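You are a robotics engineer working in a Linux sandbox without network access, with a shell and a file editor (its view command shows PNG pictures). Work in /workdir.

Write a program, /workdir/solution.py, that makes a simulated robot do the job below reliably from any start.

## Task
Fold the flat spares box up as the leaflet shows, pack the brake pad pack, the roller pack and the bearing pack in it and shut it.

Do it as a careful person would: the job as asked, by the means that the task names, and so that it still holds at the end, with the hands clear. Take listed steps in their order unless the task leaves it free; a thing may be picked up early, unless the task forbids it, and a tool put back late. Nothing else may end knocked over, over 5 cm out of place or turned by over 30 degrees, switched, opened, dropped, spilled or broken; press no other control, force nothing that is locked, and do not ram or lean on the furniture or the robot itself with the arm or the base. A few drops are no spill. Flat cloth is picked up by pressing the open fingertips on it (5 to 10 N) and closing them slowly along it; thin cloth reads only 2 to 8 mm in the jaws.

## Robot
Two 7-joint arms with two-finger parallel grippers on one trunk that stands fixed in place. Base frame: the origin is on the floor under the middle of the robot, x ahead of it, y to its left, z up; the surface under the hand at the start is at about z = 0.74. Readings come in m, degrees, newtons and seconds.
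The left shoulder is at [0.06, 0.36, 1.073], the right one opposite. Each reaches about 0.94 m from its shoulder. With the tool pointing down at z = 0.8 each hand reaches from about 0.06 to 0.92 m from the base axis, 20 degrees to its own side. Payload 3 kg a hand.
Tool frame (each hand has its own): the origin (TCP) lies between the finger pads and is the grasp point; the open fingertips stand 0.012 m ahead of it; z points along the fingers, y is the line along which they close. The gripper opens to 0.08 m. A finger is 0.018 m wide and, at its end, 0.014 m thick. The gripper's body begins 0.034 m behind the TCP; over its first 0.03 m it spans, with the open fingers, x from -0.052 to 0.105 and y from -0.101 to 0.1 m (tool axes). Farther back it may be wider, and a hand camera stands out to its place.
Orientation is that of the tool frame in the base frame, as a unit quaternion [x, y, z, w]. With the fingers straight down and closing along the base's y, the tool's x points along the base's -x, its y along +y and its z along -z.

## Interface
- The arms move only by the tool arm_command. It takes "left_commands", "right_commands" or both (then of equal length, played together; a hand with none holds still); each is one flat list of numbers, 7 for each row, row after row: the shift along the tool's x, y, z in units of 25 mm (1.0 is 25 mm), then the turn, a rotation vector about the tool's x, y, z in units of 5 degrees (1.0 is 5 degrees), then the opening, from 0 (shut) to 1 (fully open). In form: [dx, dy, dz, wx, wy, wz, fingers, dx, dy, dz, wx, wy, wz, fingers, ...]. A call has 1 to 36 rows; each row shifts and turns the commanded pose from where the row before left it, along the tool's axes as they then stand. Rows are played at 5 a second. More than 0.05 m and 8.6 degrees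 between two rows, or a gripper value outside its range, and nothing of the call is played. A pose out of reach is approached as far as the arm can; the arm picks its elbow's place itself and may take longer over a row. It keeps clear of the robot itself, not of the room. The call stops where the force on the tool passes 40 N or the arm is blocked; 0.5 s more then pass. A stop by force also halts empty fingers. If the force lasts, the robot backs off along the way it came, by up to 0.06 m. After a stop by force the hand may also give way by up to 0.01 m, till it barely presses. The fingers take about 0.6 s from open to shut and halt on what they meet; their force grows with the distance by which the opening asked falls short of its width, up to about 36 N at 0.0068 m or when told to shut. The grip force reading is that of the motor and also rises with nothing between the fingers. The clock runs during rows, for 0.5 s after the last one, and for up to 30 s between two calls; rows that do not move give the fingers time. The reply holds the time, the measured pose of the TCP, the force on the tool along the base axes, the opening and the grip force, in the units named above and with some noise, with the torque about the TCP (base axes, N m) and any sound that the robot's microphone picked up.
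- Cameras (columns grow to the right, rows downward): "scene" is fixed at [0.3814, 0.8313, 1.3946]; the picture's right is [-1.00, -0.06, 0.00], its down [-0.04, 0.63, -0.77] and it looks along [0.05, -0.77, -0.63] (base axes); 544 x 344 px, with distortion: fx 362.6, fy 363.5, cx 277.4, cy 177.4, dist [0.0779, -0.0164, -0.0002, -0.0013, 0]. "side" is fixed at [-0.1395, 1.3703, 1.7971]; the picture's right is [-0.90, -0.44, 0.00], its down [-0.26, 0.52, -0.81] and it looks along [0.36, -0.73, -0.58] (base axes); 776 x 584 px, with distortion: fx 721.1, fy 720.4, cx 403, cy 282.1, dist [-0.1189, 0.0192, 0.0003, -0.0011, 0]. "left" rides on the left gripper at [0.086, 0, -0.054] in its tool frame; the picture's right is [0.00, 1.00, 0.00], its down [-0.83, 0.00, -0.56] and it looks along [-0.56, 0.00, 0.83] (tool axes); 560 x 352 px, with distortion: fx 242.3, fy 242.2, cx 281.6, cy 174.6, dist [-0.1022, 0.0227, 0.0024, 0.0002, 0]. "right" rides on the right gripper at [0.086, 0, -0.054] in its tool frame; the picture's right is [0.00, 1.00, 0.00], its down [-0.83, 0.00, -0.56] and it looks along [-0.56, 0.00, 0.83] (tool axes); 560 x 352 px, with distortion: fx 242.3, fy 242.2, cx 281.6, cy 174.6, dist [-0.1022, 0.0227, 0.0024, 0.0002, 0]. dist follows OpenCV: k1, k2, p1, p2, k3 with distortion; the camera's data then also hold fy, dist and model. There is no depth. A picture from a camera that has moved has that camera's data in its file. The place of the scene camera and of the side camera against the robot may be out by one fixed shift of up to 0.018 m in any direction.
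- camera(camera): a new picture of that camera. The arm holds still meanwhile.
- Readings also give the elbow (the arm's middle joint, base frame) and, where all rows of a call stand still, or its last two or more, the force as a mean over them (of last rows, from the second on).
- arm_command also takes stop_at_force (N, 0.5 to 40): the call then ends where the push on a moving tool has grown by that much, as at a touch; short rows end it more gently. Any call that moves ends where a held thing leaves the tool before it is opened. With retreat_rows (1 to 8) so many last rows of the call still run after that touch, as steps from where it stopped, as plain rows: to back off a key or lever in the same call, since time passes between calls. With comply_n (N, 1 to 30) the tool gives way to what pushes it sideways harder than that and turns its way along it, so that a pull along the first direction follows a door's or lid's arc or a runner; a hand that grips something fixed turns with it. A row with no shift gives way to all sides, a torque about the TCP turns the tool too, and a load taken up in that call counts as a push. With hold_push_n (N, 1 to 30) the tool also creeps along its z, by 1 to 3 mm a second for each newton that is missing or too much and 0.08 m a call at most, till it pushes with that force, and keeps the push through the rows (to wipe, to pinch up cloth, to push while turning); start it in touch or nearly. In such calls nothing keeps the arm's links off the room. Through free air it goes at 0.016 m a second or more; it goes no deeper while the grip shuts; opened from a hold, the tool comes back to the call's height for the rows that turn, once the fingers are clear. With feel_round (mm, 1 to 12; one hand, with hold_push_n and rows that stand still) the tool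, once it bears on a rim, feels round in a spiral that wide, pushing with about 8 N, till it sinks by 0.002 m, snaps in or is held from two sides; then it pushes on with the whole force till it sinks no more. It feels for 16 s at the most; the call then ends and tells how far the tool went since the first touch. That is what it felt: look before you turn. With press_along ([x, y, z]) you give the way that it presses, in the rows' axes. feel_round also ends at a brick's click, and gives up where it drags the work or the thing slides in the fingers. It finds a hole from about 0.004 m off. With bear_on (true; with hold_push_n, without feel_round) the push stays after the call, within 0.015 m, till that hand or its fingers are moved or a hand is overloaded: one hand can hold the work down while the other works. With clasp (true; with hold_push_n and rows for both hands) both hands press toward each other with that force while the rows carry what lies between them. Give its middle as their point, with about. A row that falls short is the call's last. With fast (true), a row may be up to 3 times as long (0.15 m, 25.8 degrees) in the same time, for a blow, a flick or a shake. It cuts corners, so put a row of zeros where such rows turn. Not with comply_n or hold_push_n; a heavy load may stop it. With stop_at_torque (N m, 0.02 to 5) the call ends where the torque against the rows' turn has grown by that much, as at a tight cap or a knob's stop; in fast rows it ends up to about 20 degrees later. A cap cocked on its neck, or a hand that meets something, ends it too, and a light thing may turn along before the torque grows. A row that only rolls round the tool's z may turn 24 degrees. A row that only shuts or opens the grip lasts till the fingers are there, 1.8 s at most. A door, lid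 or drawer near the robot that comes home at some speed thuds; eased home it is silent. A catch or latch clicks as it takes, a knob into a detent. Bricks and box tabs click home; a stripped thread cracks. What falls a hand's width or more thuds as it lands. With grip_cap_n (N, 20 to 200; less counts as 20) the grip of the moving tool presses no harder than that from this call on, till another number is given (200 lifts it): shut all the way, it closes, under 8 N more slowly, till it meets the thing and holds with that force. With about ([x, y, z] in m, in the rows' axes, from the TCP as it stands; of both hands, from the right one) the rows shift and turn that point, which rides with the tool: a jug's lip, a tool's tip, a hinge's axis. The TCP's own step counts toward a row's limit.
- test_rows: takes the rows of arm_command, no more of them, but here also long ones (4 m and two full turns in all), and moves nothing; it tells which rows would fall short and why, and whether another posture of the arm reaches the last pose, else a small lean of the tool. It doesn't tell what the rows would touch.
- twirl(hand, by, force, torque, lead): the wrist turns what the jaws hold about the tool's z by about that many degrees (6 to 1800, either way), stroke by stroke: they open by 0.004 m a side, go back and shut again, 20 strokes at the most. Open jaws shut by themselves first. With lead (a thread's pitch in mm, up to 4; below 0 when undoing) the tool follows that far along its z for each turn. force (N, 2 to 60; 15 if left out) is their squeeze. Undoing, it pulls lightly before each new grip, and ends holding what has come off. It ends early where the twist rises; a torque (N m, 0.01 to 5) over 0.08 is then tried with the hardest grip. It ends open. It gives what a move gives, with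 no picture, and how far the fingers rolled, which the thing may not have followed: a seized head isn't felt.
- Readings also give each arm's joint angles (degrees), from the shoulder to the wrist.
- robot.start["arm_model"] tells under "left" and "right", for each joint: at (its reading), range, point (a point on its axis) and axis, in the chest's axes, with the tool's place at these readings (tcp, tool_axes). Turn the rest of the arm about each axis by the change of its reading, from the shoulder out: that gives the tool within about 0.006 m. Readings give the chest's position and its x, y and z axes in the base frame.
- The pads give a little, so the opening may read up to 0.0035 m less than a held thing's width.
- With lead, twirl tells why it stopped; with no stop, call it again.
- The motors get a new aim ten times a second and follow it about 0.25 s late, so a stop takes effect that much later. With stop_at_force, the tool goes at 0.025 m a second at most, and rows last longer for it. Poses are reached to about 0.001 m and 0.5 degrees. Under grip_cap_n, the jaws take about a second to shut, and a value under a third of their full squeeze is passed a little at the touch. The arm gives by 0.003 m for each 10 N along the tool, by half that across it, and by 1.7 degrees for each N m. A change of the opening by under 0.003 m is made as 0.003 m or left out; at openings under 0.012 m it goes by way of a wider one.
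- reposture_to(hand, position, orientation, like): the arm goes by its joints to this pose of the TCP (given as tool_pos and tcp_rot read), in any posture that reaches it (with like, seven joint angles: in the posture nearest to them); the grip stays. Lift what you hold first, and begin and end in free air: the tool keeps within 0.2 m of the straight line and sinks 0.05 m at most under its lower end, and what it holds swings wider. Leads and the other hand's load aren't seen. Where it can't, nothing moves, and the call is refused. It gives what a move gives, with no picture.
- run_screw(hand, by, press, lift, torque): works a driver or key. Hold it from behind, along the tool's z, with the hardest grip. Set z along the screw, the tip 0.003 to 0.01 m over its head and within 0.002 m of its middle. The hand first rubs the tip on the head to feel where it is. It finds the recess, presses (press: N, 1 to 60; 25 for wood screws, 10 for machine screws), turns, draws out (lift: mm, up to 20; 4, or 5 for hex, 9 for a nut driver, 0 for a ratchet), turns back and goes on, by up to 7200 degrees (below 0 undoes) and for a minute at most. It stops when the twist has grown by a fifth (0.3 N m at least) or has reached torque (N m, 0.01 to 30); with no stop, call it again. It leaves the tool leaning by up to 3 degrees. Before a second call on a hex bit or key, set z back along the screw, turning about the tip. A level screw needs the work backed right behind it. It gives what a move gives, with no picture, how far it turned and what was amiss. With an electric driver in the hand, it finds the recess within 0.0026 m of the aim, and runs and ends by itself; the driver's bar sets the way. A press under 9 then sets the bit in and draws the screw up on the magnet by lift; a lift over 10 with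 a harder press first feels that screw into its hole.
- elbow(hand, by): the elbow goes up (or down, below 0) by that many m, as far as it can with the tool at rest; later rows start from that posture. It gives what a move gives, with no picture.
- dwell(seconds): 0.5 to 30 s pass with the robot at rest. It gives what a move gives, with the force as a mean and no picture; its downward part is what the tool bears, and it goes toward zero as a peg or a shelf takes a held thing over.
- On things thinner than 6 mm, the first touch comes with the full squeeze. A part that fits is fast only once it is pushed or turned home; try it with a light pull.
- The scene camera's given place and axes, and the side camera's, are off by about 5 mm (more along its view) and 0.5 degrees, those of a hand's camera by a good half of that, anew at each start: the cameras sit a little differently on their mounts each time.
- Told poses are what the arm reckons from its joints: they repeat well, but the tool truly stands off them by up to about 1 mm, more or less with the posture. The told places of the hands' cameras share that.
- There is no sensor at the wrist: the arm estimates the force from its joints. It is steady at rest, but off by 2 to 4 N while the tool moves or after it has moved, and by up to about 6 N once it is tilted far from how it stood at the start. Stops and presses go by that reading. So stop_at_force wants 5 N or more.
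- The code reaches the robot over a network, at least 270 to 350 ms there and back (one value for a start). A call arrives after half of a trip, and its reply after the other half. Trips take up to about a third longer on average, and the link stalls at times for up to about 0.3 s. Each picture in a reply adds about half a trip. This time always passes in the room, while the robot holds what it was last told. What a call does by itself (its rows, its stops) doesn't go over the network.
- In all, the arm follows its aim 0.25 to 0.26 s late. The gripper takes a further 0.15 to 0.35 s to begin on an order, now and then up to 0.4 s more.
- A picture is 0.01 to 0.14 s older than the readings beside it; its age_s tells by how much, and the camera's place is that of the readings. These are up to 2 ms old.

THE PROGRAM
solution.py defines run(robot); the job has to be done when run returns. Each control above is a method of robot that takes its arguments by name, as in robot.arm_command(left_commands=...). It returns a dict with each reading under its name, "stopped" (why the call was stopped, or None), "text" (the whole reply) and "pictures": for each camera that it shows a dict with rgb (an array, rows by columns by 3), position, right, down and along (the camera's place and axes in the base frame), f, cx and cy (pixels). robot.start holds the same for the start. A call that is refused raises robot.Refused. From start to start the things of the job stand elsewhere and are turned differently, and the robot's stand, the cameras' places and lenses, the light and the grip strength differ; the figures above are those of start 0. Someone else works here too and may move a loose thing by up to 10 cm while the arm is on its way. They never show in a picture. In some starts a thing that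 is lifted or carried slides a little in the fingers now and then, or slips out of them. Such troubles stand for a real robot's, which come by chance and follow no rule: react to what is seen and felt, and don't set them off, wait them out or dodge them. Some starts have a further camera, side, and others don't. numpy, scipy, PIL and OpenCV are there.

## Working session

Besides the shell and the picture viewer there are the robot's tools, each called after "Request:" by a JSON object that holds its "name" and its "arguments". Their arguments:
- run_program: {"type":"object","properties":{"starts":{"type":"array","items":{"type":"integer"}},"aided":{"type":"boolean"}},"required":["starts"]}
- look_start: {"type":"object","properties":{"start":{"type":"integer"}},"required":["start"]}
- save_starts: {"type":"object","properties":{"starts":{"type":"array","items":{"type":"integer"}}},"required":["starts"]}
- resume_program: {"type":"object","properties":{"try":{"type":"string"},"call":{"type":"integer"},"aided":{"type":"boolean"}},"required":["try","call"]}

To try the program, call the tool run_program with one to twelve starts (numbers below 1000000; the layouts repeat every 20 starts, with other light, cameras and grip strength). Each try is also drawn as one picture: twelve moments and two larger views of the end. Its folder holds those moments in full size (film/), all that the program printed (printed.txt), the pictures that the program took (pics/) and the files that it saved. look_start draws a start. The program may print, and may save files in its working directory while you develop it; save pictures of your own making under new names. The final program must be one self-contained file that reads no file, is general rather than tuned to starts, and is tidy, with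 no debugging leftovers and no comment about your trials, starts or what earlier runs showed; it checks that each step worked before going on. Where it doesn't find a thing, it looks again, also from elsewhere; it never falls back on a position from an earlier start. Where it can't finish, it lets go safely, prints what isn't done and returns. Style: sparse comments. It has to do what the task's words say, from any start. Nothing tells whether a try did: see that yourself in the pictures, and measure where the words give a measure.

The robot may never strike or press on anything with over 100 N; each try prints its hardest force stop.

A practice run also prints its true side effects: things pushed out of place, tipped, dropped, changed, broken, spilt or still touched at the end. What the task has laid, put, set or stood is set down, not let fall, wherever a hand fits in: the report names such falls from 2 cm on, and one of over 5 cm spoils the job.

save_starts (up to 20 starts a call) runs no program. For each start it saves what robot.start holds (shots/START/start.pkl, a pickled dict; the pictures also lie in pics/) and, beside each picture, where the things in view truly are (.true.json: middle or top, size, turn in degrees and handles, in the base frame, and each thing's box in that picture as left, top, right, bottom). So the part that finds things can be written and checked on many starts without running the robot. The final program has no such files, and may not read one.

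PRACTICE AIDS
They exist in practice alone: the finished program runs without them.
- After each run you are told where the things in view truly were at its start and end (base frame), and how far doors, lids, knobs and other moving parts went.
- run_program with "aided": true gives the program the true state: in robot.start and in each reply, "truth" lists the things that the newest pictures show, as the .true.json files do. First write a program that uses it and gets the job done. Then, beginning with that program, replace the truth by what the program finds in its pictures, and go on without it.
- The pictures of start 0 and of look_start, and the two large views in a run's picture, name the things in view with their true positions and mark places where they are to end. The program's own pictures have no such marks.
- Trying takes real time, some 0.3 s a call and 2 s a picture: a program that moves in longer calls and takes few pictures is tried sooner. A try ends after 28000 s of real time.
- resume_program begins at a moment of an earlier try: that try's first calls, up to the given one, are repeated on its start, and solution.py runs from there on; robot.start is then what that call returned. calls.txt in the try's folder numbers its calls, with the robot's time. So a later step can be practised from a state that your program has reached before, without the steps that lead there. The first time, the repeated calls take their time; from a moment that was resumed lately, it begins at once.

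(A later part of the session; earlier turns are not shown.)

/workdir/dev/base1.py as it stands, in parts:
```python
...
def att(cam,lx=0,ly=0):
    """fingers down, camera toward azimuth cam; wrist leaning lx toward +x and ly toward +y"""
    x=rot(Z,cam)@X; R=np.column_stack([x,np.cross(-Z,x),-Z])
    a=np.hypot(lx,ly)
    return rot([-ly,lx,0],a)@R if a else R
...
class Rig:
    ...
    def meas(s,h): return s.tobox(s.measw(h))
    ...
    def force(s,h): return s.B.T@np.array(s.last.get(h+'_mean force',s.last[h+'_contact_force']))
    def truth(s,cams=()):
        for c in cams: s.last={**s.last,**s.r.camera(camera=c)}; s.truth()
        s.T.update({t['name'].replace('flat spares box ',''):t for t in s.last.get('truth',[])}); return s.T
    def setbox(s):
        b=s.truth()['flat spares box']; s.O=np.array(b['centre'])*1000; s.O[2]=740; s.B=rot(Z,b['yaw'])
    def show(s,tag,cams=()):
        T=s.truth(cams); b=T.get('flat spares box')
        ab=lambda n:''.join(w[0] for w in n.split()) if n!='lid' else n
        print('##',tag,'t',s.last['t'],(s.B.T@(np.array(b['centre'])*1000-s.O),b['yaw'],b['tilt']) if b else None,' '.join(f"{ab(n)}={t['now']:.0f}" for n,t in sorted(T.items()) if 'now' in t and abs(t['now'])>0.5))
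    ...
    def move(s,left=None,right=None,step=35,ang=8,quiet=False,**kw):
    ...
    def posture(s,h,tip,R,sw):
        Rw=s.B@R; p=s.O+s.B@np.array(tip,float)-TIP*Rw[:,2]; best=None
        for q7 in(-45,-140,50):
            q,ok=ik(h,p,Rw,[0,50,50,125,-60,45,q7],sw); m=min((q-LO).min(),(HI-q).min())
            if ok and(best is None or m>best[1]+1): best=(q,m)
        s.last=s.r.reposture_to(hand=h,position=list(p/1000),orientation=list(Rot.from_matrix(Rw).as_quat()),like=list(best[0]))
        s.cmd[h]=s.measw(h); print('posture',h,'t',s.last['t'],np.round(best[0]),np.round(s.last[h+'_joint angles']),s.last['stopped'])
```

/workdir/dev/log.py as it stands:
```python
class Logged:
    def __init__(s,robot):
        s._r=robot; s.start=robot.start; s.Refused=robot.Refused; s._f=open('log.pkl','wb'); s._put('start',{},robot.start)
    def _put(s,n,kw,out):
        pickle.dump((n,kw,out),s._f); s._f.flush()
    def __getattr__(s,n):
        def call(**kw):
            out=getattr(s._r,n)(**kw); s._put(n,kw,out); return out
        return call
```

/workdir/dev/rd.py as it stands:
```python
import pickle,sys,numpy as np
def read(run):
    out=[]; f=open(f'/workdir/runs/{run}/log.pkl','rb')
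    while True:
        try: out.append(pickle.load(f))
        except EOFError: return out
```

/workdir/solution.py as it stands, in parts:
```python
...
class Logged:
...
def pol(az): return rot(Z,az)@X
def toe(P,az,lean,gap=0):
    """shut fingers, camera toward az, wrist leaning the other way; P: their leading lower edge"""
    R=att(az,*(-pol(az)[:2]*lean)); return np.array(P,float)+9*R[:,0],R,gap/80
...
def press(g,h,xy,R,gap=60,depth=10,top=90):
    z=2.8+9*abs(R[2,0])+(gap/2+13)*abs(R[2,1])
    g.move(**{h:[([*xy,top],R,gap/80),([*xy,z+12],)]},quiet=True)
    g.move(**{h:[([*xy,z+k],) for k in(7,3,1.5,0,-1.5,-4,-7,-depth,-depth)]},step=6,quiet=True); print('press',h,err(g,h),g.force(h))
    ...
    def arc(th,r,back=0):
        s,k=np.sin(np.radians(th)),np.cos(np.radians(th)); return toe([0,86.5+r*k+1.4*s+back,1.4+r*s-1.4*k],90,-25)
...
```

```bash
cd /workdir; for r in runs/0{2[4-9],3[0-9],4[0-4]}_start2; do echo == $r; grep -A2 '^lift' $r/printed.txt | cut -c1-150 | sed 's/array//; s/  */ /g' ; done | head -120; diff <(sed -n '/^def run/,$p' runs/040_start2/solution.py) /dev/null
```

```text
== runs/024_start2
lift left lev -2.0 3.9378681654727927 4.022712802397109 [ 9. -1.4 7.4] end -0.1
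## top t 27.3 (([-7. , 1.9, 1. ]), -1.0, 0) rs=1
## set t 29.4 (([-7. , 1.9, 1. ]), -1.0, 0) rs=1
--
lift right lev 8.6 -0.36966012291657097 9.899691035841329 [ 2.2 -0.8 0.3] end 6.1
## top t 64.7 (([1., 0., 1.]), 0.0, 0) ls=1 rs=16
## set t 66.8 (([1., 0., 1.]), 0.0, 0) ls=1 rs=16
== runs/025_start2
lift left lev 0.5 5.0260166047982295 1.332890714540099 [16.9 1.2 1. ] end 4.9
## top t 28.5 (([-2., 2., 1.]), 0.0, 0) rs=42
## set t 30.5 (([-2., 2., 1.]), 0.0, 0) rs=17
--
lift right lev 0.3 5.053199774416157 1.2139774701778379 [-10.7 -3.2 7.8] end 0.3
## top t 65.7 (([2., 0., 1.]), 0.0, 0) rbe=-1 rfe=-1 rs=83
## set t 67.7 (([2., 0., 1.]), 0.0, 0) rbe=-1 rfe=-1 rs=83
== runs/026_start2
== runs/027_start2
lift left lev 0.6 3.424820786341627 1.3139768188866583 [12.2 1.4 1.6] end -1.0
## top t 28.3 (([-6.1, 2.9, 1. ]), 0.0, 0) rs=10
## set t 30.3 (([-6.1, 2.9, 1. ]), 0.0, 0) rs=10
--
lift right lev 0.3 4.1354727504719335 1.313779162372839 [-6.1 -2.2 3.7] end 3.5
## top t 65.1 (([4., 0., 1.]), 0.0, 0) ls=35 rbe=-1 rfe=-1 rs=83
## set t 67.1 (([4., 0., 1.]), 0.0, 0) ls=11 rbe=-1 rfe=-1 rs=83
== runs/028_start2
== runs/029_start2
lift right lev 0.6 3.0817030277204935 0.7101114984716332 [ 0.8 -9.6 3.6] end 1.1
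## top t 206.9 (([0., 1., 1.]), 0.0, 0) fw=28 iw=13 lbe=94 lfe=96 ls=79 rbe=95 rfe=93 rs=80 wt=21
## set t 209.7 (([0., 1., 1.]), 0.0, 0) fw=7 lbe=94 lfe=96 ls=79 rbe=95 rfe=93 rs=80 wt=5
== runs/030_start2
== runs/031_start2
== runs/032_start2
== runs/033_start2
== runs/034_start2
lift left lev 0.7 3.393275934644066 1.2105110389370566 [11.3 -1. 1.9] end 6.5
## top t 29.9 (([-7.1, 2.9, 1. ]), 0.0, 0) rs=39
## set t 32.0 (([-6.1, 2.9, 1. ]), 0.0, 0) rs=14
--
lift right lev 0.2 4.011705503469216 1.4070459417195025 [-6.8 -1.3 2.6] end 6.8
## top t 68.1 (([ 5., -1., 1.]), 0.0, 0) ls=35 rbe=-16 rfe=-16 rs=88
## set t 70.2 (([ 5., -1., 1.]), 0.0, 0) ls=12 rbe=-16 rfe=-16 rs=88
--
lift right lev 0.2 3.4315062576500854 1.1098201891687722 [ -2.6 -10.5 3.5] end 1.2
## top t 205.9 (([1., 0., 1.]), 0.0, 0) fw=29 iw=14 lbe=82 lfe=82 ls=80 rbe=82 rfe=82 rs=82 wt=20
## set t 208.7 (([1., 0., 1.]), 0.0, 0) fw=8 lbe=82 lfe=82 ls=80 rbe=82 rfe=82 rs=82 wt=4
== runs/035_start2
== runs/036_start2
== runs/037_start2
lift left lev 0.5 3.468039177122421 1.4136137854011395 [15. -0.8 2.8] end 6.7
## top t 29.8 (([-7.1, 3.9, 1. ]), 0.0, 0) rs=38
## set t 32.0 (([-6.1, 3.9, 1. ]), 0.0, 0) rs=14
--
lift right lev 0.4 3.911504588913374 1.210409450368843 [-7.2 -1.5 2.7] end 7.0
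## top t 68.5 (([ 5., -1., 1.]), 0.0, 0) ls=36 rbe=-32 rfe=-33 rs=92
## set t 70.5 (([ 5., -1., 1.]), 0.0, 0) ls=12 rbe=-32 rfe=-33 rs=92
--
lift right lev 0.1 3.6147192759830777 1.3095609994450115 [ 1.6 -11.8 5.7] end 0.7
## top t 218.6 (([1., 1., 1.]), 0.0, 0) fw=26 iw=14 lbe=80 lfe=81 ls=88 rbe=82 rfe=82 rs=89 wt=23
## set t 221.4 (([1., 1., 1.]), 0.0, 0) fw=6 lbe=80 lfe=80 ls=88 rbe=82 rfe=82 rs=88 wt=6
== runs/038_start2
== runs/039_start2
== runs/040_start2
== runs/041_start2
== runs/042_start2
lift left lev 0.5 2.811815384868737 1.5136343474387104 [13.2 -0.5 4. ] end 5.7
## top t 364.0 (([-9. , 2.5, 2. ]), 0.0, 0) bw=-2 fw=90 iw=92 lbe=80 lfe=90 ls=90 lid=1 lf=1 rbe=81 rfe=90 rlw=37 rs=90 wt=87
## set t 366.0 (([-8. , 1.5, 2. ]), -1.0, 0) bw=-2 fw=90 iw=92 lbe=80 lfe=90 ls=90 lid=1 lf=1 rbe=81 rfe=90 rlw=14 rs=90 wt=87
--
lift right lev -0.0 3.1226067910625943 1.4098106975635574 [-6.5 -3.9 6.2] end -3.4
## top t 401.8 (([ 0.4, -0.5, 2. ]), -1.0, 0) bw=-2 fw=90 iw=92 lbe=80 lfe=90 ls=90 lid=1 lf=1 rbe=81 rfe=90 rlw=84 rs=90 wt=87
 >> stopped in row 6 (right hand): the force on the tool passed its limit at 50 N (the readings are from after the stop); the commanded pose is now 
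== runs/043_start2
lift right lev 0.2 4.555597386549749 1.2067167010454796 [-6.4 -4. 3.7] end 3.5
## top t 366.8 (([17.8, 0.4, 22. ]), -4.0, 10) bw=7 fw=90 iw=97 lbe=80 lfe=90 llw=3 ls=89 lid=3 lf=16 rbe=81 rfe=90 rlw=3 rs=89 wt=82
## set t 368.8 (([14.8, 0.2, 11. ]), -4.0, 6) bw=6 fw=90 iw=97 lbe=80 lfe=90 llw=1 ls=89 lid=5 lf=14 rbe=81 rfe=90 rlw=1 rs=89 wt=82
== runs/044_start2
lift right lev 0.1 2.0958589149558122 1.1036743834354183 [-2.7 -1.4 4.2] end 0.2
## top t 378.0 (([9. , 0.8, 2. ]), 2.0, 0) fw=90 iw=93 lbe=81 llw=4 ls=90 rbe=81 rfe=90 rs=90 wt=86
## set t 380.0 (([9. , 0.8, 2. ]), 2.0, 0) fw=90 iw=93 lbe=81 llw=4 ls=90 rbe=81 rfe=90 rs=90 wt=86
--
lift left lev 0.7 4.103167523215944 1.1137537182960386 [14. 2.2 3.4] end 6.5
## top t 416.5 (([0., 1., 2.]), 3.0, 0) fw=90 iw=94 lbe=80 llw=4 ls=90 rbe=81 rfe=90 rlw=38 rs=90 wt=86
## set t 418.5 (([1.1, 2. , 2. ]), 3.0, 0) fw=90 iw=94 lbe=80 llw=4 ls=90 rbe=81 rfe=90 rlw=14 rs=90 wt=86
1,18d0
< def run(robot):
<     g=Rig(Logged(robot)); g.show('start',['left','right','side']); g.setbox()
<     g.cmd['left']=(g.cmd['left'][0]-[0,0,7.8],g.cmd['left'][1]); R=att(-180); x=0
<     g.cmd['right']=(g.cmd['right'][0]-[1.8,1.4,2],g.cmd['right'][1])
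<     def at(y,z,gap,R=R): return np.array([x,y-gap/2,z]),R,gap/80
<     def hem(b,gap=60,R=R):
<         d=lambda a:np.array([np.sin(np.radians(a)),np.cos(np.radians(a))])
<         y,z=np.array([-79.8,54.5])+45*d(b)+1.4*d(b-90)
<         return at(y,max(z,11.5),gap or y+88.5,R)
<     def st(t): g.show(t); print(err(g,'right'),g.force('right'),g.last['right_finger_gap'],g.last['right_grip_force'],[l for l in g.last['text'].split('\n') if 'click' in l])
<     g.move(right=[hem(122,0),(None,),(None,)]+[hem(b,0,R) for b in range(126,155,4)]+[(None,)],step=5,quiet=True); st(154)
<     for gap,z in((22,11.5),(19,13),(16,14.5),(13,16),(10,16),(0,16)):
<         g.move(right=[(np.array([x,-88.2+max(gap+3,9.5)/2,z]),R,gap/80),(None,),(None,),(None,)],step=2,quiet=True); st(gap)
<     g.move(right=[(None,None,0.3),(None,),(None,),(None,)],quiet=True); st('open')
<     for z in(8,5,2):
<         g.move(right=[([x,-83.2,z],),(None,)],step=1.2,quiet=True); st(z)
<     g.move(right=[([x,-83.2,16],),(None,None,0.6),(None,),(None,),(None,)],quiet=True); st('raised')
<     g.move(right=[([x,-83.2,70],),([-30,-150,130],att(-90))],quiet=True); g.show('up',['left','right'])
```

```bash
cd /workdir; for r in runs/00[3-9]_start2 runs/01[0-2]_start2; do echo "== $r"; sed -n '/^def run/,$p' $r/solution.py | cut -c1-210 | head -16; grep '^##' $r/printed.txt | cut -c1-110 | tail -5; done 2>/dev/null | head -220
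```

```text
== runs/003_start2
def run(robot):
    g=Rig(robot)
    # right hand posed, left camera looks at it
    P=np.array([0.45,-0.12,0.95])
    p,R=cam_pose(P+[0,0.25,0.03],[0,-1,-0.0],[0,0,1])
    print(p,R)
    print(robot.test_rows(left_commands=[0,0,1,0,0,0,1]))
    g.go('right',P,frame([0,0,-1],[-1,0,0]),g=0)
    g.go('left',g.cmd['left'][0]+[-0.15,0.1,0],frame([0,0,-1],[0,1,0]))
    g.go('left',p,R)
    robot.camera(camera='left')
    g.go('right',P,frame([0,0,-1],[0,-1,0]),g=0)
    robot.camera(camera='left')
    g.go('right',P,frame([0,0,-1],[0,-1,0]),g=1)
    r=robot.dwell(seconds=1); print(r['text']); print(r.keys())
    robot.camera(camera='left')
== runs/004_start2
def run(robot):
    g=Rig(robot); g.setbox()
    g.move(left=[([20,60,200],att(90,0,20),0),([20,60,15],)],right=[([-100,-150,200],att(-90,0,-10),0),([-170,-50,60],),([-170,-50,10],)])
    g.by('left',[0,0,-14],step=2,stop_at_force=6)
    g.move(left=[(None,)]*6,hold_push_n=12,bear_on=True)
    g.show('held',['scene'])
    g.by('right',[0,0,-14],step=2,stop_at_force=5)
    g.move(right=[(None,)]*3)
    g.by('right',[0,0,1.2])
    g.move(right=[(None,)]*3)
    g.by('right',[14,0,0],step=1,stop_at_force=5)
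    g.move(right=[(None,)]*3)
    g.show('edge')
    p0=g.at('right')[0]
    def arc(a,r=53.5): return p0+[53.5-r*np.cos(np.radians(a)),0,r*np.sin(np.radians(a))]
    for a in [5,10,20,30,40]:
== runs/005_start2
def run(robot):
    g=Rig(robot); g.setbox()
    g.move(left=[([20,60,200],att(90,0,20),0),([20,60,15],)],right=[([-100,-150,200],att(-90,0,-10),0),([-170,-50,60],),([-170,-50,10],)])
    g.by('left',[0,0,-14],step=2,stop_at_force=6)
    g.move(left=[(None,)]*6,hold_push_n=12,bear_on=True)
    g.show('held',['scene'])
    g.by('right',[0,0,-14],step=2,stop_at_force=5)
    g.move(right=[(None,)]*3)
    g.by('right',[0,0,1.2])
    g.move(right=[(None,)]*3)
    g.by('right',[14,0,0],step=1,stop_at_force=5)
    g.move(right=[(None,)]*3)
    g.show('edge')
    p0=g.at('right')[0]
    def arc(a,r=53.5): return p0+[53.5-r*np.cos(np.radians(a)),0,r*np.sin(np.radians(a))]
    for a in [5,10,20,30,40]:
## 40 t 30.6 (array([1., 0., 1.]), -1.0, 0) 
## pic t 30.6 (array([1., 0., 1.]), -1.0, 0) 
## released t 33.4 (array([1., 0., 1.]), -1.0, 0) 
## pic t 33.4 (array([1., 0., 1.]), -1.0, 0) 
## later t 39.7 (array([1., 0., 1.]), -1.0, 0) 
== runs/006_start2
def run(robot):
    g=Rig(robot); g.setbox()
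    g.move(left=[([20,60,200],att(90,0,20),0),([20,60,15],)],right=[([-100,-150,200],att(-90,0,-10),0),([-166,-50,60],),([-166,-50,10],)],quiet=True)
    g.by('left',[0,0,-14],step=2,stop_at_force=6,quiet=True)
    g.move(left=[(None,)]*6,hold_push_n=15,bear_on=True)
    g.by('right',[0,0,-14],step=2,stop_at_force=5)
    g.by('right',[0,0,0.2])
    for k in range(2):
      g.by('right',[16,0,0],step=1,stop_at_force=5)
      if g.last['stopped']: break
    g.move(right=[(None,)]*3)
    g.by('right',[0.7,0,0])
    g.show('edge')
    p0=g.at('right')[0]
    def arc(a,r=53.5): return p0+[53.5-r*np.cos(np.radians(a)),0,r*np.sin(np.radians(a))]
    for a in [5,10,20,30,40]:
## 40 t 28.0 (array([2., 0., 1.]), 0.0, 0) 
## pic t 28.0 (array([2., 0., 1.]), 0.0, 0) 
## released t 30.8 (array([2., 0., 1.]), 0.0, 0) 
## pic t 30.8 (array([2., 0., 1.]), 0.0, 0) 
## later t 37.0 (array([ 2., -1.,  1.]), 0.0, 0) 
== runs/007_start2
def run(robot):
    g=Rig(robot); g.setbox()
    g.move(left=[([20,50,200],att(90,0,20),1),([20,50,15],)],right=[([-100,-150,200],att(-90,0,-10),0),([-166,-40,60],),([-166,-40,10],)],quiet=True)
    g.by('left',[0,0,-14],step=2,stop_at_force=6,quiet=True)
    g.move(left=[(None,)]*6,hold_push_n=22,bear_on=True)
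    g.by('right',[0,0,-14],step=2,stop_at_force=5,quiet=True)
    g.by('right',[0,0,0.2],quiet=True)
    g.by('right',[16,0,0],step=1,stop_at_force=5)
    g.by('right',[1.5,0,0])
    g.show('edge')
    p0=g.at('right')[0]
    def arc(a,r=53.5): return p0+[53.5-r*np.cos(np.radians(a)),0,r*np.sin(np.radians(a))]
    for a in [5,10,20,30]:
        g.move(right=[(arc(a,53),),(None,),(None,)],step=3); g.show(a)
    if g.truth(['scene'])['left side']['now']<15: return
    g.by('right',[-15,0,0],step=5); g.show('released')
## edge t 16.6 (array([ 1., -1.,  1.]), 0.0, 0) 
## 5 t 18.2 (array([ 1., -1.,  1.]), 0.0, 0) ls=4
## 10 t 19.9 (array([ 2., -1.,  1.]), 0.0, 0) ls=9
## 20 t 21.9 (array([ 2., -1.,  1.]), 0.0, 0) 
## 30 t 23.9 (array([ 2., -1.,  1.]), 0.0, 0) 
== runs/008_start2
def run(robot):
    g=Rig(robot); g.setbox()
    y=-40; R0=att(-90,-1.2,0); gap=76
    xc=-148+gap/2
    g.move(left=[([20,60,200],att(90,0,20),1),([20,60,15],)],right=[([-100,-150,200],R0,gap/80),([xc,y,60],),([xc,y,8],)],quiet=True)
    g.by('left',[0,0,-14],step=2,stop_at_force=6,quiet=True)
    g.move(left=[(None,)]*6,hold_push_n=12,bear_on=True)
    g.by('right',[0,0,-10],step=2,stop_at_force=5)
    g.move(right=[(None,)]*6,hold_push_n=20)
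    g.move(right=[(None,None,68/80)]*4)
    g.show('edge')
    p0=g.at('right')[0]
    piv=p0+R0@np.array([0,0,0])+np.array([34+12,0,0])
    def pose(phi,gp):
        Q=rot(Y,phi)
        return (piv+Q@np.array([-gp/2-12,0,0]),Q@R0,gp/80)
## 10 t 17.1 (array([3. , 0.1, 1. ]), 0.0, 0) 
## 15 t 18.7 (array([3. , 0.1, 1. ]), 0.0, 0) 
## 20 t 20.3 (array([2., 0., 1.]), -1.0, 0) 
## 25 t 21.9 (array([2., 0., 1.]), -1.0, 0) 
## 30 t 23.6 (array([2., 0., 1.]), -1.0, 0) 
== runs/009_start2
def run(robot):
    g=Rig(robot); g.setbox()
    y=-40; R0=att(-90,-1.2,0); gap=72
    xc=-149+gap/2
    g.move(left=[([20,260,200],att(90,0,0),1)],right=[([-100,-150,200],R0,gap/80),([xc,y,60],),([xc,y,8],)],quiet=True)
    for h in('left','right'):
        g.last=robot.elbow(hand=h,by=-0.15); print(g.last[h+'_elbow'],g.last[h+'_joint angles'])
    g.by('right',[0,0,-10],step=2,stop_at_force=5)
    g.by('right',[0,0,0.7]); g.by('right',[6,0,0],step=2)
    g.move(right=[(None,)]*6,hold_push_n=20)
    g.move(right=[(None,None,(gap-3.2)/80)]*4)
    g.show('edge'); print(g.last['right_grip_force'])
    p0=g.at('right')[0]
    piv=p0+np.array([34+12,0,0])
    def pose(phi,gp):
        Q=rot(Y,phi)
## 10 t 21.5 (array([1., 1., 1.]), 0.0, 0) ls=13
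## 15 t 23.1 (array([1., 1., 1.]), 0.0, 0) ls=20
## 20 t 24.7 (array([1., 1., 1.]), 0.0, 0) ls=4
## 25 t 26.3 (array([1., 1., 1.]), 0.0, 0) ls=4
## 30 t 27.9 (array([1., 1., 1.]), 0.0, 0) ls=4
== runs/010_start2
def run(robot):
    g=Rig(robot); g.setbox()
    y=-40; R0=att(-90,-1.8,0); gap=72
    xc=-149+gap/2
    g.move(left=[([20,260,200],att(90,0,0),1)],right=[([-100,-150,200],R0,gap/80),([xc,y,60],),([xc,y,8],)],quiet=True)
    for h in('left','right'):
        g.last=robot.elbow(hand=h,by=-0.12)
    for rep in range(3):
        g.move(right=[([xc,y,60],R0,gap/80),([xc,y,8],)],quiet=True) if rep else 0
        g.by('right',[0,0,-10],step=2,stop_at_force=5,quiet=True)
        g.by('right',[0,0,0.7],quiet=True); g.by('right',[6,0,0],step=2,quiet=True)
        g.move(right=[(None,)]*6,hold_push_n=20,quiet=True)
        g.move(right=[(None,None,(gap-5)/80)]*3)
        g.show('edge'); print(g.last['right_grip_force'])
        p0=g.at('right')[0]
        piv=p0+np.array([35+12,0,0])
## edge t 62.4 (array([ 2., -0.,  1.]), 1.0, 0) 
## up t 64.9 (array([5. , 0.9, 1. ]), 1.0, 0) ls=1
## later t 67.7 (array([5. , 0.9, 1. ]), 1.0, 0) ls=1
## released t 71.9 (array([10. ,  1.8,  1. ]), 2.0, 0) ls=1
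## later t 75.7 (array([10. ,  1.8,  1. ]), 2.0, 0) ls=1
== runs/011_start2
def run(robot):
    g=Rig(robot); g.setbox()
    y=-45
    g.posture('left',[45,120,220],att(0,0,0),60); g.posture('right',[-160,-150,200],att(170,0,0),40)
    g.move(left=[([45,40,100],att(0,10,0),0.75),([45,40,12],)],right=[([-160,y,100],att(180,8,0),0),([-160,y,8],)])
    g.by('left',[0,0,-14],step=2,stop_at_force=6,quiet=True)
    g.move(left=[(None,)]*6,hold_push_n=22,bear_on=True)
    g.by('right',[0,0,-14],step=2,stop_at_force=5)
    g.by('right',[14,0,0],step=1,stop_at_force=5)
    g.by('right',[2.5,0,0])
    g.show('edge')
    p0=g.at('right')[0]
    def arc(a,r=53.5): return p0+[53.5-r*np.cos(np.radians(a)),0,r*np.sin(np.radians(a))]
    for a0,a1 in [(0,15),(15,30),(30,45)]:
        g.move(right=[(arc(a),) for a in np.linspace(a0,a1,4)[1:]],step=10); g.show(a1)
    if g.truth()['left side']['now']<15: return
## edge t 19.8 (array([1., 0., 1.]), -1.0, 0) 
## 15 t 21.3 (array([1., 0., 1.]), -1.0, 0) 
## 30 t 22.7 (array([1., 0., 1.]), -1.0, 0) 
## 45 t 24.1 (array([1., 0., 1.]), -1.0, 0) 
== runs/012_start2
def run(robot):
    g=Rig(robot); g.setbox()
    y=-45
    g.posture('left',[45,120,220],att(0,0,0),60); g.posture('right',[-160,-150,200],att(170,0,0),40)
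    g.move(left=[([45,40,100],att(0,10,0),0.75),([45,40,12],)],right=[([-160,y,100],att(180,8,0),0),([-160,y,8],)])
    g.by('left',[0,0,-14],step=2,stop_at_force=6,quiet=True)
    g.move(left=[(None,)]*6,hold_push_n=22,bear_on=True)
    g.by('right',[0,0,-14],step=2,stop_at_force=5)
    g.move(right=[([-149.5,y,g.at('right')[0][2]],)],step=2)
    g.show('edge')
    p0=g.at('right')[0]
    def arc(a,r=53.5): return p0+[53.5-r*np.cos(np.radians(a)),0,r*np.sin(np.radians(a))]
    for a0,a1 in [(0,15),(15,30),(30,45)]:
        g.move(right=[(arc(a),) for a in np.linspace(a0,a1,4)[1:]],step=10); g.show(a1)
    if g.truth()['left side']['now']<15: return
    g.move(right=[(arc(20,62),att(180,-10,0)),([-165,y,20],)],step=8,quiet=True); g.show('released')
## edge t 18.7 (array([1., 0., 1.]), -1.0, 0) 
## 15 t 20.1 (array([1., 0., 1.]), 0.0, 0) 
## 30 t 21.5 (array([1., 0., 1.]), 0.0, 0) 
## 45 t 23.0 (array([1., 0., 1.]), 0.0, 0) 
```

```bash
cd /workdir; cat > dev/fold5.py <<'E'
def hold(az,lean): return att(az,*(pol(az)[:2]*lean))
def lift2(g,h,c,az,L,name,top=40,d=3.5,lean=8,dth=4,split=True):
    o=pol(az); c=np.array([*c,0.])
    at=lambda r,z:toe(c+o*r+Z*z,az,lean)
    def tip():
        p,R=g.meas(h); q=p-9*R[:,0]-c; return q@o,q[2]
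    g.move(**{h:[at(L+8,90),at(L+8,15),at(L+8,8),at(L+8,4)]},quiet=True)
    g.move(**{h:[at(L+8,-2),(None,)]},step=1.2,quiet=True); lev=tip()[1]
    r=L-3.5
    g.move(**{h:[at(L+8,lev-0.5),at(L+1,lev-0.7),at(r,lev-1.2),(None,)]},step=1.3,quiet=True)
    while tip()[0]-r<2.2 and r>L-10:
        r-=1.5; g.move(**{h:[at(r,lev-1.2),(None,)]},quiet=True)
    re=tip()[0]; print(name,'lev %.1f edge %.1f defl %.1f'%(lev,re-L,re-r),g.force(h)@o,'z %.1f'%(tip()[1]-lev))
    c0=c+o*(re-L); arc=lambda th,r:toe(c0+o*r*np.cos(np.radians(th))+Z*(lev+r*np.sin(np.radians(th))),az,lean)
    out=[]
    for ts in (np.array_split(np.arange(dth,top+1,dth),5) if split else [np.arange(dth,top+1,dth)]):
        g.move(**{h:[arc(t,L-d) for t in ts]},quiet=True); a,z=tip(); a-=re-L; z-=lev
        out.append('%d:%.0f/%.0f r%.1f'%(ts[-1],np.degrees(np.arctan2(z,a)),g.truth()[name]['now'],np.hypot(a,z)-L))
    print('   ',' | '.join(out))
    g.move(**{h:[arc(top,L+6)]+[arc(t,L+7) for t in np.linspace(top,4,5)[1:]]},step=12,quiet=True); g.show('set')
    g.move(**{h:[at(L+10,90)]},quiet=True)
    return lev
E
cat > /tmp/e.py <<'E'
def run(robot):
    g=Rig(Logged(robot)); g.show('start',['left','right','side']); g.setbox()
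    g.posture('left',[150,40,200],att(0,0,0),55); g.move(right=[([-60,-150,200],att(-90),0.75)],quiet=True); g.posture('right',[-60,-60,200],att(-165,-10,0),40)
    press(g,'right',[-45,-10],hold(-165,15)); g.setbox()
    lift2(g,'left',[91.5,15],0,53.5,'right side')
    g.move(right=[([-45,-10,15],),([-150,-25,90],att(180),0)],quiet=True); g.setbox()
    press(g,'left',[45,10],hold(0,15)); g.setbox()
    lift2(g,'right',[-91.5,-10],180,53.5,'left side',split=False)
    g.move(left=[([45,10,15],),([0,35,110],)],right=[([-150,-150,110],),([0,-206,110],att(-90))],quiet=True); g.setbox()
    press(g,'left',[0,35],att(0,0,6),0,9.5,top=110); g.setbox()
    lift2(g,'right',[0,-86.5],-90,112,'front wall')
    g.move(left=[([0,35,15],),([0,35,110],),([100,225,110],att(0),0)],quiet=True); g.move(right=[([-45,-10,110],hold(-165,15))],quiet=True); g.setbox()
    press(g,'right',[-45,110],hold(-165,15)); g.setbox(); g.show('look',['left','right'])
    lift2(g,'left',[87.5,200],0,45.5,'right lid wing',d=2.5)
E
cat dev/base1.py dev/log.py dev/fold[1-5].py /tmp/e.py > solution.py
```

```text
(no output)
```

Request:
{"name": "run_program", "arguments": {"starts": [2], "aided": true}}

```text
start 2: the program ran to its end; ended at 111 s after 56 calls; force stops 0; side effects: spares box is still touched; spares box back is still touched; spares box lid is still touched; picture: runs/045_start2/film.png
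truly, at the start (base frame, m): flat spares box middle [0.449, 0.109, 0.741], turned -1.0 degrees; brake pad pack middle [0.438, -0.238, 0.75], turned -107.0 degrees; flat spares box inside top [0.449, 0.111, 0.743], turned -1.0 degrees; roller pack middle [0.619, -0.097, 0.75], turned -84.0 degrees; bearing pack middle [0.553, -0.288, 0.749], turned -136.0 degrees; leaflet middle [0.822, 0.07, 0.873], turned -86.0 degrees; flat spares box right side middle [0.568, 0.108, 0.741], turned to 0.0 degrees (shut 90.0, open 0.0); flat spares box right back ear middle [0.569, 0.221, 0.741], turned to 0.0 degrees (shut 90.0, open 0.0); flat spares box right front ear middle [0.566, -0.004, 0.741], turned to -0.0 degrees (shut 90.0, open 0.0); flat spares box right lid wing middle [0.559, 0.333, 0.741], turned to 0.0 degrees (shut 90.0, open 0.0); flat spares box inner wall middle [0.448, -0.063, 0.741], turned to -0.0 degrees (shut 90.0, open 0.0); flat spares box back wall middle [0.451, 0.223, 0.741], turned to -0.0 degrees (shut 90.0, open 0.0); flat spares box wall top middle [0.448, -0.034, 0.741], turned to -0.0 degrees (shut 90.0, open 0.0); flat spares box front wall middle [0.448, -0.004, 0.741], turned to -0.0 degrees (shut 90.0, open 0.0); flat spares box lid middle [0.452, 0.331, 0.741], turned to 0.0 degrees (shut 90.0, open 0.0); flat spares box left front ear middle [0.33, -0.002, 0.741], turned to -0.0 degrees (shut 90.0, open 0.0)
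truly, at the end (base frame, m): flat spares box middle [0.449, 0.112, 0.741], turned 1.0 degrees; brake pad pack middle [0.438, -0.238, 0.75], turned -107.0 degrees; flat spares box inside top [0.449, 0.114, 0.743], turned 1.0 degrees; roller pack middle [0.619, -0.097, 0.75], turned -84.0 degrees; bearing pack middle [0.553, -0.288, 0.749], turned -136.0 degrees; flat spares box back wall middle [0.448, 0.225, 0.741], turned to 0.0 degrees (shut 90.0, open 0.0); flat spares box left back ear middle [0.33, 0.223, 0.742], turned to 0.1 degrees (shut 90.0, open 0.0); flat spares box right lid wing middle [0.554, 0.338, 0.743], turned to 3.5 degrees (shut 90.0, open 0.0); flat spares box lid middle [0.446, 0.333, 0.741], turned to 0.0 degrees (shut 90.0, open 0.0); flat spares box right back ear middle [0.565, 0.226, 0.747], turned to 0.0 degrees (shut 90.0, open 0.0); flat spares box left lid wing middle [0.339, 0.336, 0.742], turned to 0.2 degrees (shut 90.0, open 0.0); flat spares box left side middle [0.331, 0.111, 0.742], turned to 0.2 degrees (shut 90.0, open 0.0); flat spares box right side middle [0.567, 0.114, 0.747], turned to 12.6 degrees (shut 90.0, open 0.0); flat spares box lid flap middle [0.445, 0.437, 0.742], turned to 0.0 degrees (shut 90.0, open 0.0); flat spares box front wall middle [0.45, -0.001, 0.744], turned to 6.1 degrees (shut 90.0, open 0.0); flat spares box left front ear middle [0.332, -0.002, 0.742], turned to 0.0 degrees (shut 90.0, open 0.0)
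truly, parts that move: flat spares box right side turns from 90 (shut) to 0 (open) degrees: 0 at the start, 0 to 36.2 on the way, 12.6 at the end; flat spares box right back ear turns from 90 (shut) to 0 (open) degrees: 0 at the start, 0 to 0 on the way, 0 at the end; flat spares box right front ear turns from 90 (shut) to 0 (open) degrees: -0 at the start, -0 to -0 on the way, -0 at the end; flat spares box right lid wing turns from 90 (shut) to 0 (open) degrees: 0 at the start, 0 to 19.7 on the way, 3.5 at the end; flat spares box inner wall turns from 90 (shut) to 0 (open) degrees: -0 at the start, -0.6 to 13.8 on the way, -0.6 at the end; flat spares box back wall turns from 90 (shut) to 0 (open) degrees: -0 at the start, -0 to 0.1 on the way, 0 at the end; flat spares box wall top turns from 90 (shut) to 0 (open) degrees: -0 at the start, -1 to 15 on the way, -1 at the end; flat spares box front wall turns from 90 (shut) to 0 (open) degrees: -0 at the start, -0 to 25.4 on the way, 6.1 at the end
## start t 0.0 (array([449., 109., 741.]), -1.0, 0) 
posture left t 5.7 [ -49.   55.   83.  115.  -59.   70. -123.] [ -48.   52.   82.  115.  -57.   68. -124.] None
posture right t 12.9 [-29.  39.  87. 131. -60.  58.  80.] [-29.  36.  86. 131. -58.  56.  78.] None
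press right [-1.2  0.4 10. ] [-0.6 -4.4 24.3]
right side lev 0.6 edge 0.2 defl 3.7 13.23463962958266 z 0.0
    8:6/6 r-0.8 | 16:13/13 r-1.0 | 24:22/21 r-1.0 | 32:30/29 r-0.9 | 40:39/36 r-0.8
## set t 33.8 (array([-1.,  2.,  1.]), 0.0, 0) rs=13
press left [-0.9  0.5 10.2] [-8.4  7.6 30.2]
left side lev 0.1 edge -1.0 defl 2.5 2.8 z 0.2
    40:39/0 r-2.5
## set t 54.2 (array([1., 0., 1.]), 0.0, 0) rs=13
press left [-0.7  0.7  8.4] [-2.9  4.6 27.9]
front wall lev 0.2 edge -0.6 defl 2.9 13.2 z 0.2
    8:7/4 r-0.2 | 16:15/7 r-1.1 | 24:23/11 r-2.0 | 32:31/17 r-2.6 | 40:39/25 r-2.8
## set t 80.7 (array([0., 0., 1.]), 0.0, 0) fw=6 iw=-1 rs=13 wt=-1
press right [-0.7  0.4  9.8] [-1.3 -8.8 22.1]
## look t 92.8 (array([0., 0., 1.]), 0.0, 0) fw=6 iw=-1 rs=13 wt=-1
right lid wing lev 0.6 edge -0.1 defl 3.4 11.2 z 0.1
    8:5/5 r-1.1 | 16:13/9 r-0.9 | 24:20/13 r-0.9 | 32:28/20 r-0.4 | 40:39/4 r-3.5
## set t 109.3 (array([0., 2., 1.]), 1.0, 0) fw=6 iw=-1 rlw=4 rs=13 wt=-1
```

```bash
cd /workdir; cat > /tmp/e.py <<'E'
def trial(g,h,c,az,L,name,lean,d,yaw=0):
    o=pol(az); c=np.array([*c,0.])
    def at(r,z):
        p,R,_=toe(c+o*r+Z*z,az,lean)
        if lean<0: p=p-Z*18*np.sin(np.radians(lean))
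        return p,R,0
    def tip():
        p,R=g.meas(h); q=p-9*R[:,0]-c; return q@o,min(q[2],q[2]+18*R[2,0])
    g.move(**{h:[at(L+6,8),at(L+6,3)]},quiet=True,step=10)
    g.move(**{h:[at(L+6,-1),at(L+1,-1),at(L-d,-1),(None,)]},step=1.3,quiet=True); r0,z0=tip(); F=g.force(h)@o
    g.move(**{h:[at(L-d-0.1*k,2.0*k) for k in range(1,7)]},quiet=True); r1,z1=tip()
    print('lean %d d %.1f: edge %.1f z %.1f F %.1f -> r %.1f z %.1f edge z %.1f'%(lean,d,r0-L,z0,F,r1-L,z1,L*np.radians(g.truth()[name]['now'])))
    g.move(**{h:[at(L+6,12)]},quiet=True,step=10); g.setbox()
def run(robot):
    g=Rig(Logged(robot)); g.show('start',['left','right','side']); g.setbox()
    g.posture('left',[150,40,200],att(0,0,0),55); g.move(right=[([-60,-150,200],att(-90),0.75)],quiet=True); g.posture('right',[-160,-20,150],att(180,0,0),40)
    press(g,'left',[45,0],hold(0,15),depth=9); g.setbox()
    for lean in(8,4,2,0,-3,14):
        for d in(3,5,7):
            trial(g,'right',[-91.5,-10],180,53.5,'left side',lean,d)
E
cat dev/base1.py dev/log.py dev/fold[1-5].py /tmp/e.py > solution.py
```

```text
(no output)
```

Request:
{"name": "run_program", "arguments": {"starts": [2], "aided": true}}

```text
start 2: the program crashed; ended at 89 s after 42 calls; force stops 1, the hardest at 40 N; side effects: spares box is still touched; picture: runs/046_start2/film.png
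truly, at the start (base frame, m): flat spares box middle [0.449, 0.109, 0.741], turned -1.0 degrees; brake pad pack middle [0.438, -0.238, 0.75], turned -107.0 degrees; flat spares box inside top [0.449, 0.111, 0.743], turned -1.0 degrees; roller pack middle [0.619, -0.097, 0.75], turned -84.0 degrees; bearing pack middle [0.553, -0.288, 0.749], turned -136.0 degrees; leaflet middle [0.822, 0.07, 0.873], turned -86.0 degrees; flat spares box right side middle [0.568, 0.108, 0.741], turned to 0.0 degrees (shut 90.0, open 0.0); flat spares box right back ear middle [0.569, 0.221, 0.741], turned to 0.0 degrees (shut 90.0, open 0.0); flat spares box right front ear middle [0.566, -0.004, 0.741], turned to -0.0 degrees (shut 90.0, open 0.0); flat spares box right lid wing middle [0.559, 0.333, 0.741], turned to 0.0 degrees (shut 90.0, open 0.0); flat spares box inner wall middle [0.448, -0.063, 0.741], turned to -0.0 degrees (shut 90.0, open 0.0); flat spares box back wall middle [0.451, 0.223, 0.741], turned to -0.0 degrees (shut 90.0, open 0.0); flat spares box wall top middle [0.448, -0.034, 0.741], turned to -0.0 degrees (shut 90.0, open 0.0); flat spares box front wall middle [0.448, -0.004, 0.741], turned to -0.0 degrees (shut 90.0, open 0.0); flat spares box lid middle [0.452, 0.331, 0.741], turned to 0.0 degrees (shut 90.0, open 0.0); flat spares box left front ear middle [0.33, -0.002, 0.741], turned to -0.0 degrees (shut 90.0, open 0.0)
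truly, at the end (base frame, m): flat spares box middle [0.452, 0.108, 0.741], turned -1.0 degrees; brake pad pack middle [0.438, -0.238, 0.75], turned -107.0 degrees; flat spares box inside top [0.452, 0.11, 0.743], turned -1.0 degrees; roller pack middle [0.619, -0.097, 0.75], turned -84.0 degrees; bearing pack middle [0.553, -0.288, 0.749], turned -136.0 degrees; flat spares box left side middle [0.334, 0.11, 0.742], turned to 0.0 degrees (shut 90.0, open 0.0); flat spares box right side middle [0.57, 0.107, 0.742], turned to 0.1 degrees (shut 90.0, open 0.0); flat spares box left front ear middle [0.333, -0.003, 0.742], turned to -0.0 degrees (shut 90.0, open 0.0); flat spares box front wall middle [0.451, -0.005, 0.742], turned to 0.0 degrees (shut 90.0, open 0.0); flat spares box back wall middle [0.453, 0.222, 0.742], turned to 0.0 degrees (shut 90.0, open 0.0); flat spares box left back ear middle [0.335, 0.222, 0.742], turned to 0.1 degrees (shut 90.0, open 0.0); flat spares box right front ear middle [0.569, -0.005, 0.742], turned to 0.0 degrees (shut 90.0, open 0.0); flat spares box right back ear middle [0.571, 0.22, 0.742], turned to 0.1 degrees (shut 90.0, open 0.0); flat spares box wall top middle [0.451, -0.035, 0.742], turned to -0.0 degrees (shut 90.0, open 0.0); flat spares box inner wall middle [0.451, -0.064, 0.742], turned to -0.0 degrees (shut 90.0, open 0.0); flat spares box lid middle [0.454, 0.33, 0.742], turned to -0.0 degrees (shut 90.0, open 0.0)
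truly, parts that move: flat spares box right side turns from 90 (shut) to 0 (open) degrees: 0 at the start, 0 to 0.1 on the way, 0.1 at the end; flat spares box right back ear turns from 90 (shut) to 0 (open) degrees: 0 at the start, 0 to 0.1 on the way, 0.1 at the end; flat spares box right front ear turns from 90 (shut) to 0 (open) degrees: -0 at the start, -0 to -0 on the way, 0 at the end; flat spares box right lid wing turns from 90 (shut) to 0 (open) degrees: 0 at the start, 0 to 0 on the way, 0 at the end; flat spares box inner wall turns from 90 (shut) to 0 (open) degrees: -0 at the start, -0 to -0 on the way, -0 at the end; flat spares box back wall turns from 90 (shut) to 0 (open) degrees: -0 at the start, -0 to 0.1 on the way, 0 at the end; flat spares box wall top turns from 90 (shut) to 0 (open) degrees: -0 at the start, -0 to -0 on the way, -0 at the end; flat spares box front wall turns from 90 (shut) to 0 (open) degrees: -0 at the start, -0 to -0 on the way, 0 at the end
## start t 0.0 (array([449., 109., 741.]), -1.0, 0) 
posture left t 5.7 [ -49.   55.   83.  115.  -59.   70. -123.] [ -48.   52.   81.  115.  -57.   69. -124.] None
posture right t 13.4 [-15.  41.  78. 132. -53.  53. 100.] [-14.  38.  77. 132. -50.  50.  99.] None
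press left [ 0.7 -0.8  9.3] [-6.6  7.3 26.8]
lean 8 d 3.0: edge -1.1 z 0.1 F 1.7 -> r -2.5 z 12.1 edge z 0.7
lean 8 d 5.0: edge -0.8 z 0.1 F 5.9 -> r -2.2 z 11.2 edge z 8.9
lean 8 d 7.0: edge -0.7 z 0.2 F 8.4 -> r -2.5 z 11.4 edge z 10.9
lean 4 d 3.0: edge -0.3 z 0.3 F 0.7 -> r -1.5 z 12.5 edge z 0.2
lean 4 d 5.0: edge -0.4 z 0.3 F 4.7 -> r -1.6 z 11.7 edge z 8.8
lean 4 d 7.0: edge -0.4 z 0.5 F 8.5 -> r -1.9 z 12.1 edge z 11.4
lean 2 d 3.0: edge -0.8 z 0.0 F 0.4 -> r -1.5 z 13.0 edge z 0.1
lean 2 d 5.0: edge -0.8 z 0.2 F 2.8 -> r -1.8 z 10.8 edge z 8.6
   >> stopped in row 8 (right hand): the force on the tool passed its limit at 40 N (the readings are from after the stop); the commanded pose is now the measured one [] {}
Traceback (most recent call last):
  File "solution.py", line 369, in run
    trial(g,'right',[-91.5,-10],180,53.5,'left side',lean,d)
    ~~~~~^^^^^^^^^^^^^^^^^^^^^^^^^^^^^^^^^^^^^^^^^^^^^^^^^^^
  File "solution.py", line 359, in trial
    g.move(**{h:[at(L+6,-1),at(L+1,-1),at(L-d,-1),(None,)]},step=1.3,quiet=True); r0,z0=tip(); F=g.force(h)@o
    ~~~~~~^^^^^^^^^^^^^^^^^^^^^^^^^^^^^^^^^^^^^^^^^^^^^^^^^^^^^^^^^^^^^^^^^^^^^^
  File "solution.py", line 108, in move
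    if 'stop_at_force' not in kw: raise RuntimeError('stopped')
                                  ^^^^^^^^^^^^^^^^^^^^^^^^^^^^^
RuntimeError: stopped
```

```bash
cd /workdir; python3 - <<'E'
import sys; sys.path.insert(0,'dev')
from rd import *
L=read('046_start2')
for n,kw,o in L[-7:]:
    print(n,len(kw.get('right_commands',[]))//7,o['t'],o['right_tool_pos'],o['right_contact_force'],o.get('right_mean force'),o['right_torque'],o['left_contact_force'],o['stopped'])
print(L[-1][2]['text'][:1500])
E
grep -h ">> stopped" runs/*/printed.txt | cut -c1-130 | sort | uniq -c | sort -rn | head -30
```

```text
arm_command 1 77.4 [0.2903, 0.1012, 0.7655] [0.8, 0.5, -0.1] None [-0.03, 0.06, 0.03] [1.3, 2.7, 24.0] None
arm_command 2 78.6 [0.2894, 0.1015, 0.7559] [1.1, 0.1, 0.5] None [-0.02, 0.16, -0.04] [1.3, 2.6, 23.9] None
arm_command 14 82.2 [0.2991, 0.1007, 0.7525] [-2.8, -1.8, 3.5] None [-0.03, 0.33, 0.0] [1.5, 2.3, 23.7] None
arm_command 6 84.2 [0.3001, 0.1007, 0.7632] [-1.3, 0.2, -3.3] None [-0.02, 0.15, -0.02] [2.0, 2.3, 23.5] None
arm_command 2 85.5 [0.2896, 0.101, 0.7652] [2.0, 0.0, -0.4] None [-0.03, 0.1, -0.03] [1.6, 2.0, 24.0] None
arm_command 2 86.7 [0.2889, 0.1016, 0.7555] [0.6, -0.7, -1.7] None [0.06, -0.08, 0.03] [1.4, 1.9, 24.6] None
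arm_command 16 89.0 [0.2912, 0.1014, 0.7525] [2.6, -0.2, -0.7] None [-0.01, 0.11, 0.05] [-0.1, 1.0, 2.6] stopped in row 8 (right hand): the force on the tool passed its limit at 40 N (the readings are from after the stop); the commanded pose is now the measured one
t: 89.0
left_tool_pos: [0.5006, 0.1066, 0.7574]
left_tcp_rot: [0.992, -0.009, -0.124, -0.001]
left_contact_force: [-0.1, 1.0, 2.6]
left_torque: [-0.07, 0.05, 0.08]
left_finger_gap: 0.0601
left_grip_force: 0.1
left_joint angles: [-35.4, 64.7, 62.5, 119.3, -62.5, 60.2, -115.5]
left_elbow: [0.3489, 0.4751, 1.174]
right_tool_pos: [0.2912, 0.1014, 0.7525]
right_tcp_rot: [0.01, 1.0, -0.001, -0.018]
right_contact_force: [2.6, -0.2, -0.7]
right_torque: [-0.01, 0.11, 0.05]
right_finger_gap: 0.0
right_grip_force: 0.0
right_joint angles: [5.7, 51.6, 51.8, 125.1, -66.4, 40.5, 106.4]
right_elbow: [0.332, -0.268, 1.2291]
right joints allow a turn about the tool's z of: [100.0, -320.0]
chest position: [0.0002, 0.0001, 1.073]
chest axes: [[1.0, 0.0, -0.0001], [0.0, 1.0, -0.0001], [0.0001, 0.0001, 1.0]]
stops so far: 1, the hardest at 40 N
stopped in row 8 (right hand): the force on the tool passed its limit at 40 N (the readings are from after the stop); the commanded pose is now the measured one
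      3    >> stopped in row 6 (right hand): the force on the tool passed its limit at 40 N (the readings are from after the stop); the co
      3    >> stopped in row 6 (left hand): the force on the tool changed by as much as was asked; the commanded pose now lies on the row'
      2    >> stopped in row 4 (right hand): the force on the tool passed its limit at 40 N (the readings are from after the stop); the co
      2    >> stopped in row 4 (left hand): the force on the tool passed its limit at 40 N (the readings are from after the stop); the com
      1    >> stopped in row 9 (left hand): the force on the tool passed its limit at 46 N (the readings are from after the stop) (hand on
      1    >> stopped in row 8 (right hand): the force on the tool passed its limit at 40 N (the readings are from after the stop); the co
      1    >> stopped in row 7 (right hand): the force on the tool passed its limit at 40 N (the readings are from after the stop); the co
      1    >> stopped in row 7 (right hand): the force on the tool changed by as much as was asked; the commanded pose now lies on the row
      1    >> stopped in row 6 (right hand): the held thing left the tool; the commanded pose is now the measured one []
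      1    >> stopped in row 6 (right hand): the force on the tool passed its limit at 50 N (the readings are from after the stop); the co
      1    >> stopped in row 6 (right hand): the force on the tool passed its limit at 42 N (the readings are from after the stop); the co
      1    >> stopped in row 6 (right hand): the force on the tool changed by as much as was asked; the commanded pose now lies on the row
      1    >> stopped in row 4 (right hand): the force on the tool passed its limit at 49 N (the readings are from after the stop); the co
      1    >> stopped in row 30 (right hand): the force on the tool passed its limit at 50 N (the readings are from after the stop); the c
      1    >> stopped in row 2 (right hand): the force on the tool passed its limit at 40 N (the readings are from after the stop); the co
      1    >> stopped in row 2 (left hand): the force on the tool passed its limit at 40 N (the readings are from after the stop); the com
      1    >> stopped in row 13 (right hand): the force on the tool changed by as much as was asked; the commanded pose now lies on the ro
      1    >> stopped in row 11 (left hand): the force on the tool passed its limit at 40 N (the readings are from after the stop); the co
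      1    >> stopped in row 10 (right hand): the force on the tool passed its limit at 40 N (the readings are from after the stop); the c
```

```bash
cd /workdir; head -24 runs/037_start2/printed.txt | cut -c1-140; ls runs/037_start2/film runs/037_start2/pics | head -60
```

```text
## start t 0.0 (array([449., 109., 741.]), -1.0, 0) 
posture left t 5.7 [ -49.   55.   83.  115.  -59.   70. -123.] [ -48.   52.   82.  115.  -57.   68. -124.] None
posture right t 12.9 [-29.  39.  87. 131. -60.  58.  80.] [-29.  36.  86. 131. -58.  56.  78.] None
press right [0.3 1.  8.2] [-0.9 -8.5 22.1]
lift left lev 0.5 3.468039177122421 1.4136137854011395 [15.  -0.8  2.8] end 6.7
## top t 29.8 (array([-7.1,  3.9,  1. ]), 0.0, 0) rs=38
## set t 32.0 (array([-6.1,  3.9,  1. ]), 0.0, 0) rs=14
## top t 39.0 (array([0., 0., 1.]), 0.0, 0) rbe=-28 rfe=-28 rs=148
[4.3 1.  8.8] [ 9.7  1.7 15.3]
## set t 50.4 (array([0., 0., 1.]), 0.0, 0) rbe=-32 rfe=-33 rs=92
press left [-0.5  0.6 10.3] [-7.6  7.4 28.2]
lift right lev 0.4 3.911504588913374 1.210409450368843 [-7.2 -1.5  2.7] end 7.0
## top t 68.5 (array([ 5., -1.,  1.]), 0.0, 0) ls=36 rbe=-32 rfe=-33 rs=92
## set t 70.5 (array([ 5., -1.,  1.]), 0.0, 0) ls=12 rbe=-32 rfe=-33 rs=92
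## top t 77.5 (array([0., 0., 1.]), 0.0, 0) lbe=-30 lfe=-30 ls=148 rbe=-32 rfe=-33 rs=92
[-4.5  0.5  6.8] [-13.5  -7.2  18.2]
## set t 88.9 (array([0., 0., 1.]), 0.0, 0) lbe=-35 lfe=-35 ls=92 rbe=-32 rfe=-33 rs=92
## look t 94.0 (array([0., 0., 1.]), 0.0, 0) lbe=-35 lfe=-35 ls=92 rbe=-32 rfe=-33 rs=92
press right [0.8 0.7 7.9] [-1.7 -4.2 20.1]
## pinched -1.7 t 114.5 (array([-1.,  0.,  2.]), 1.0, 0) lbe=-35 lfe=-35 ls=92 rbe=139 rfe=-33 rs=93
## ear t 117.9 (array([-1.,  0.,  1.]), 1.0, 0) lbe=-35 lfe=-35 ls=92 rbe=82 rfe=-33 rs=86
## pinched -0.4 t 136.9 (array([ 1., -0.,  2.]), 0.0, 0) lbe=137 lfe=-35 ls=89 rbe=82 rfe=-33 rs=86
## ear t 140.3 (array([ 1., -0.,  2.]), 0.0, 0) lbe=81 lfe=-35 ls=86 rbe=82 rfe=-33 rs=86
press left [1.  1.7 8.3] [-5.1  1.  23.8]
runs/037_start2/film:
00_0s.png
01_20s.png
02_32s.png
03_54s.png
04_78s.png
05_99s.png
06_114s.png
07_140s.png
08_172s.png
09_204s.png
10_230s.png
11_264s.png

runs/037_start2/pics:
000_left.json
000_left.png
000_right.json
000_right.png
000_scene.json
000_scene.png
000_side.json
000_side.png
001_left.json
001_left.png
002_right.json
002_right.png
003_side.json
003_side.png
043_left.json
043_left.png
044_right.json
044_right.png
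```

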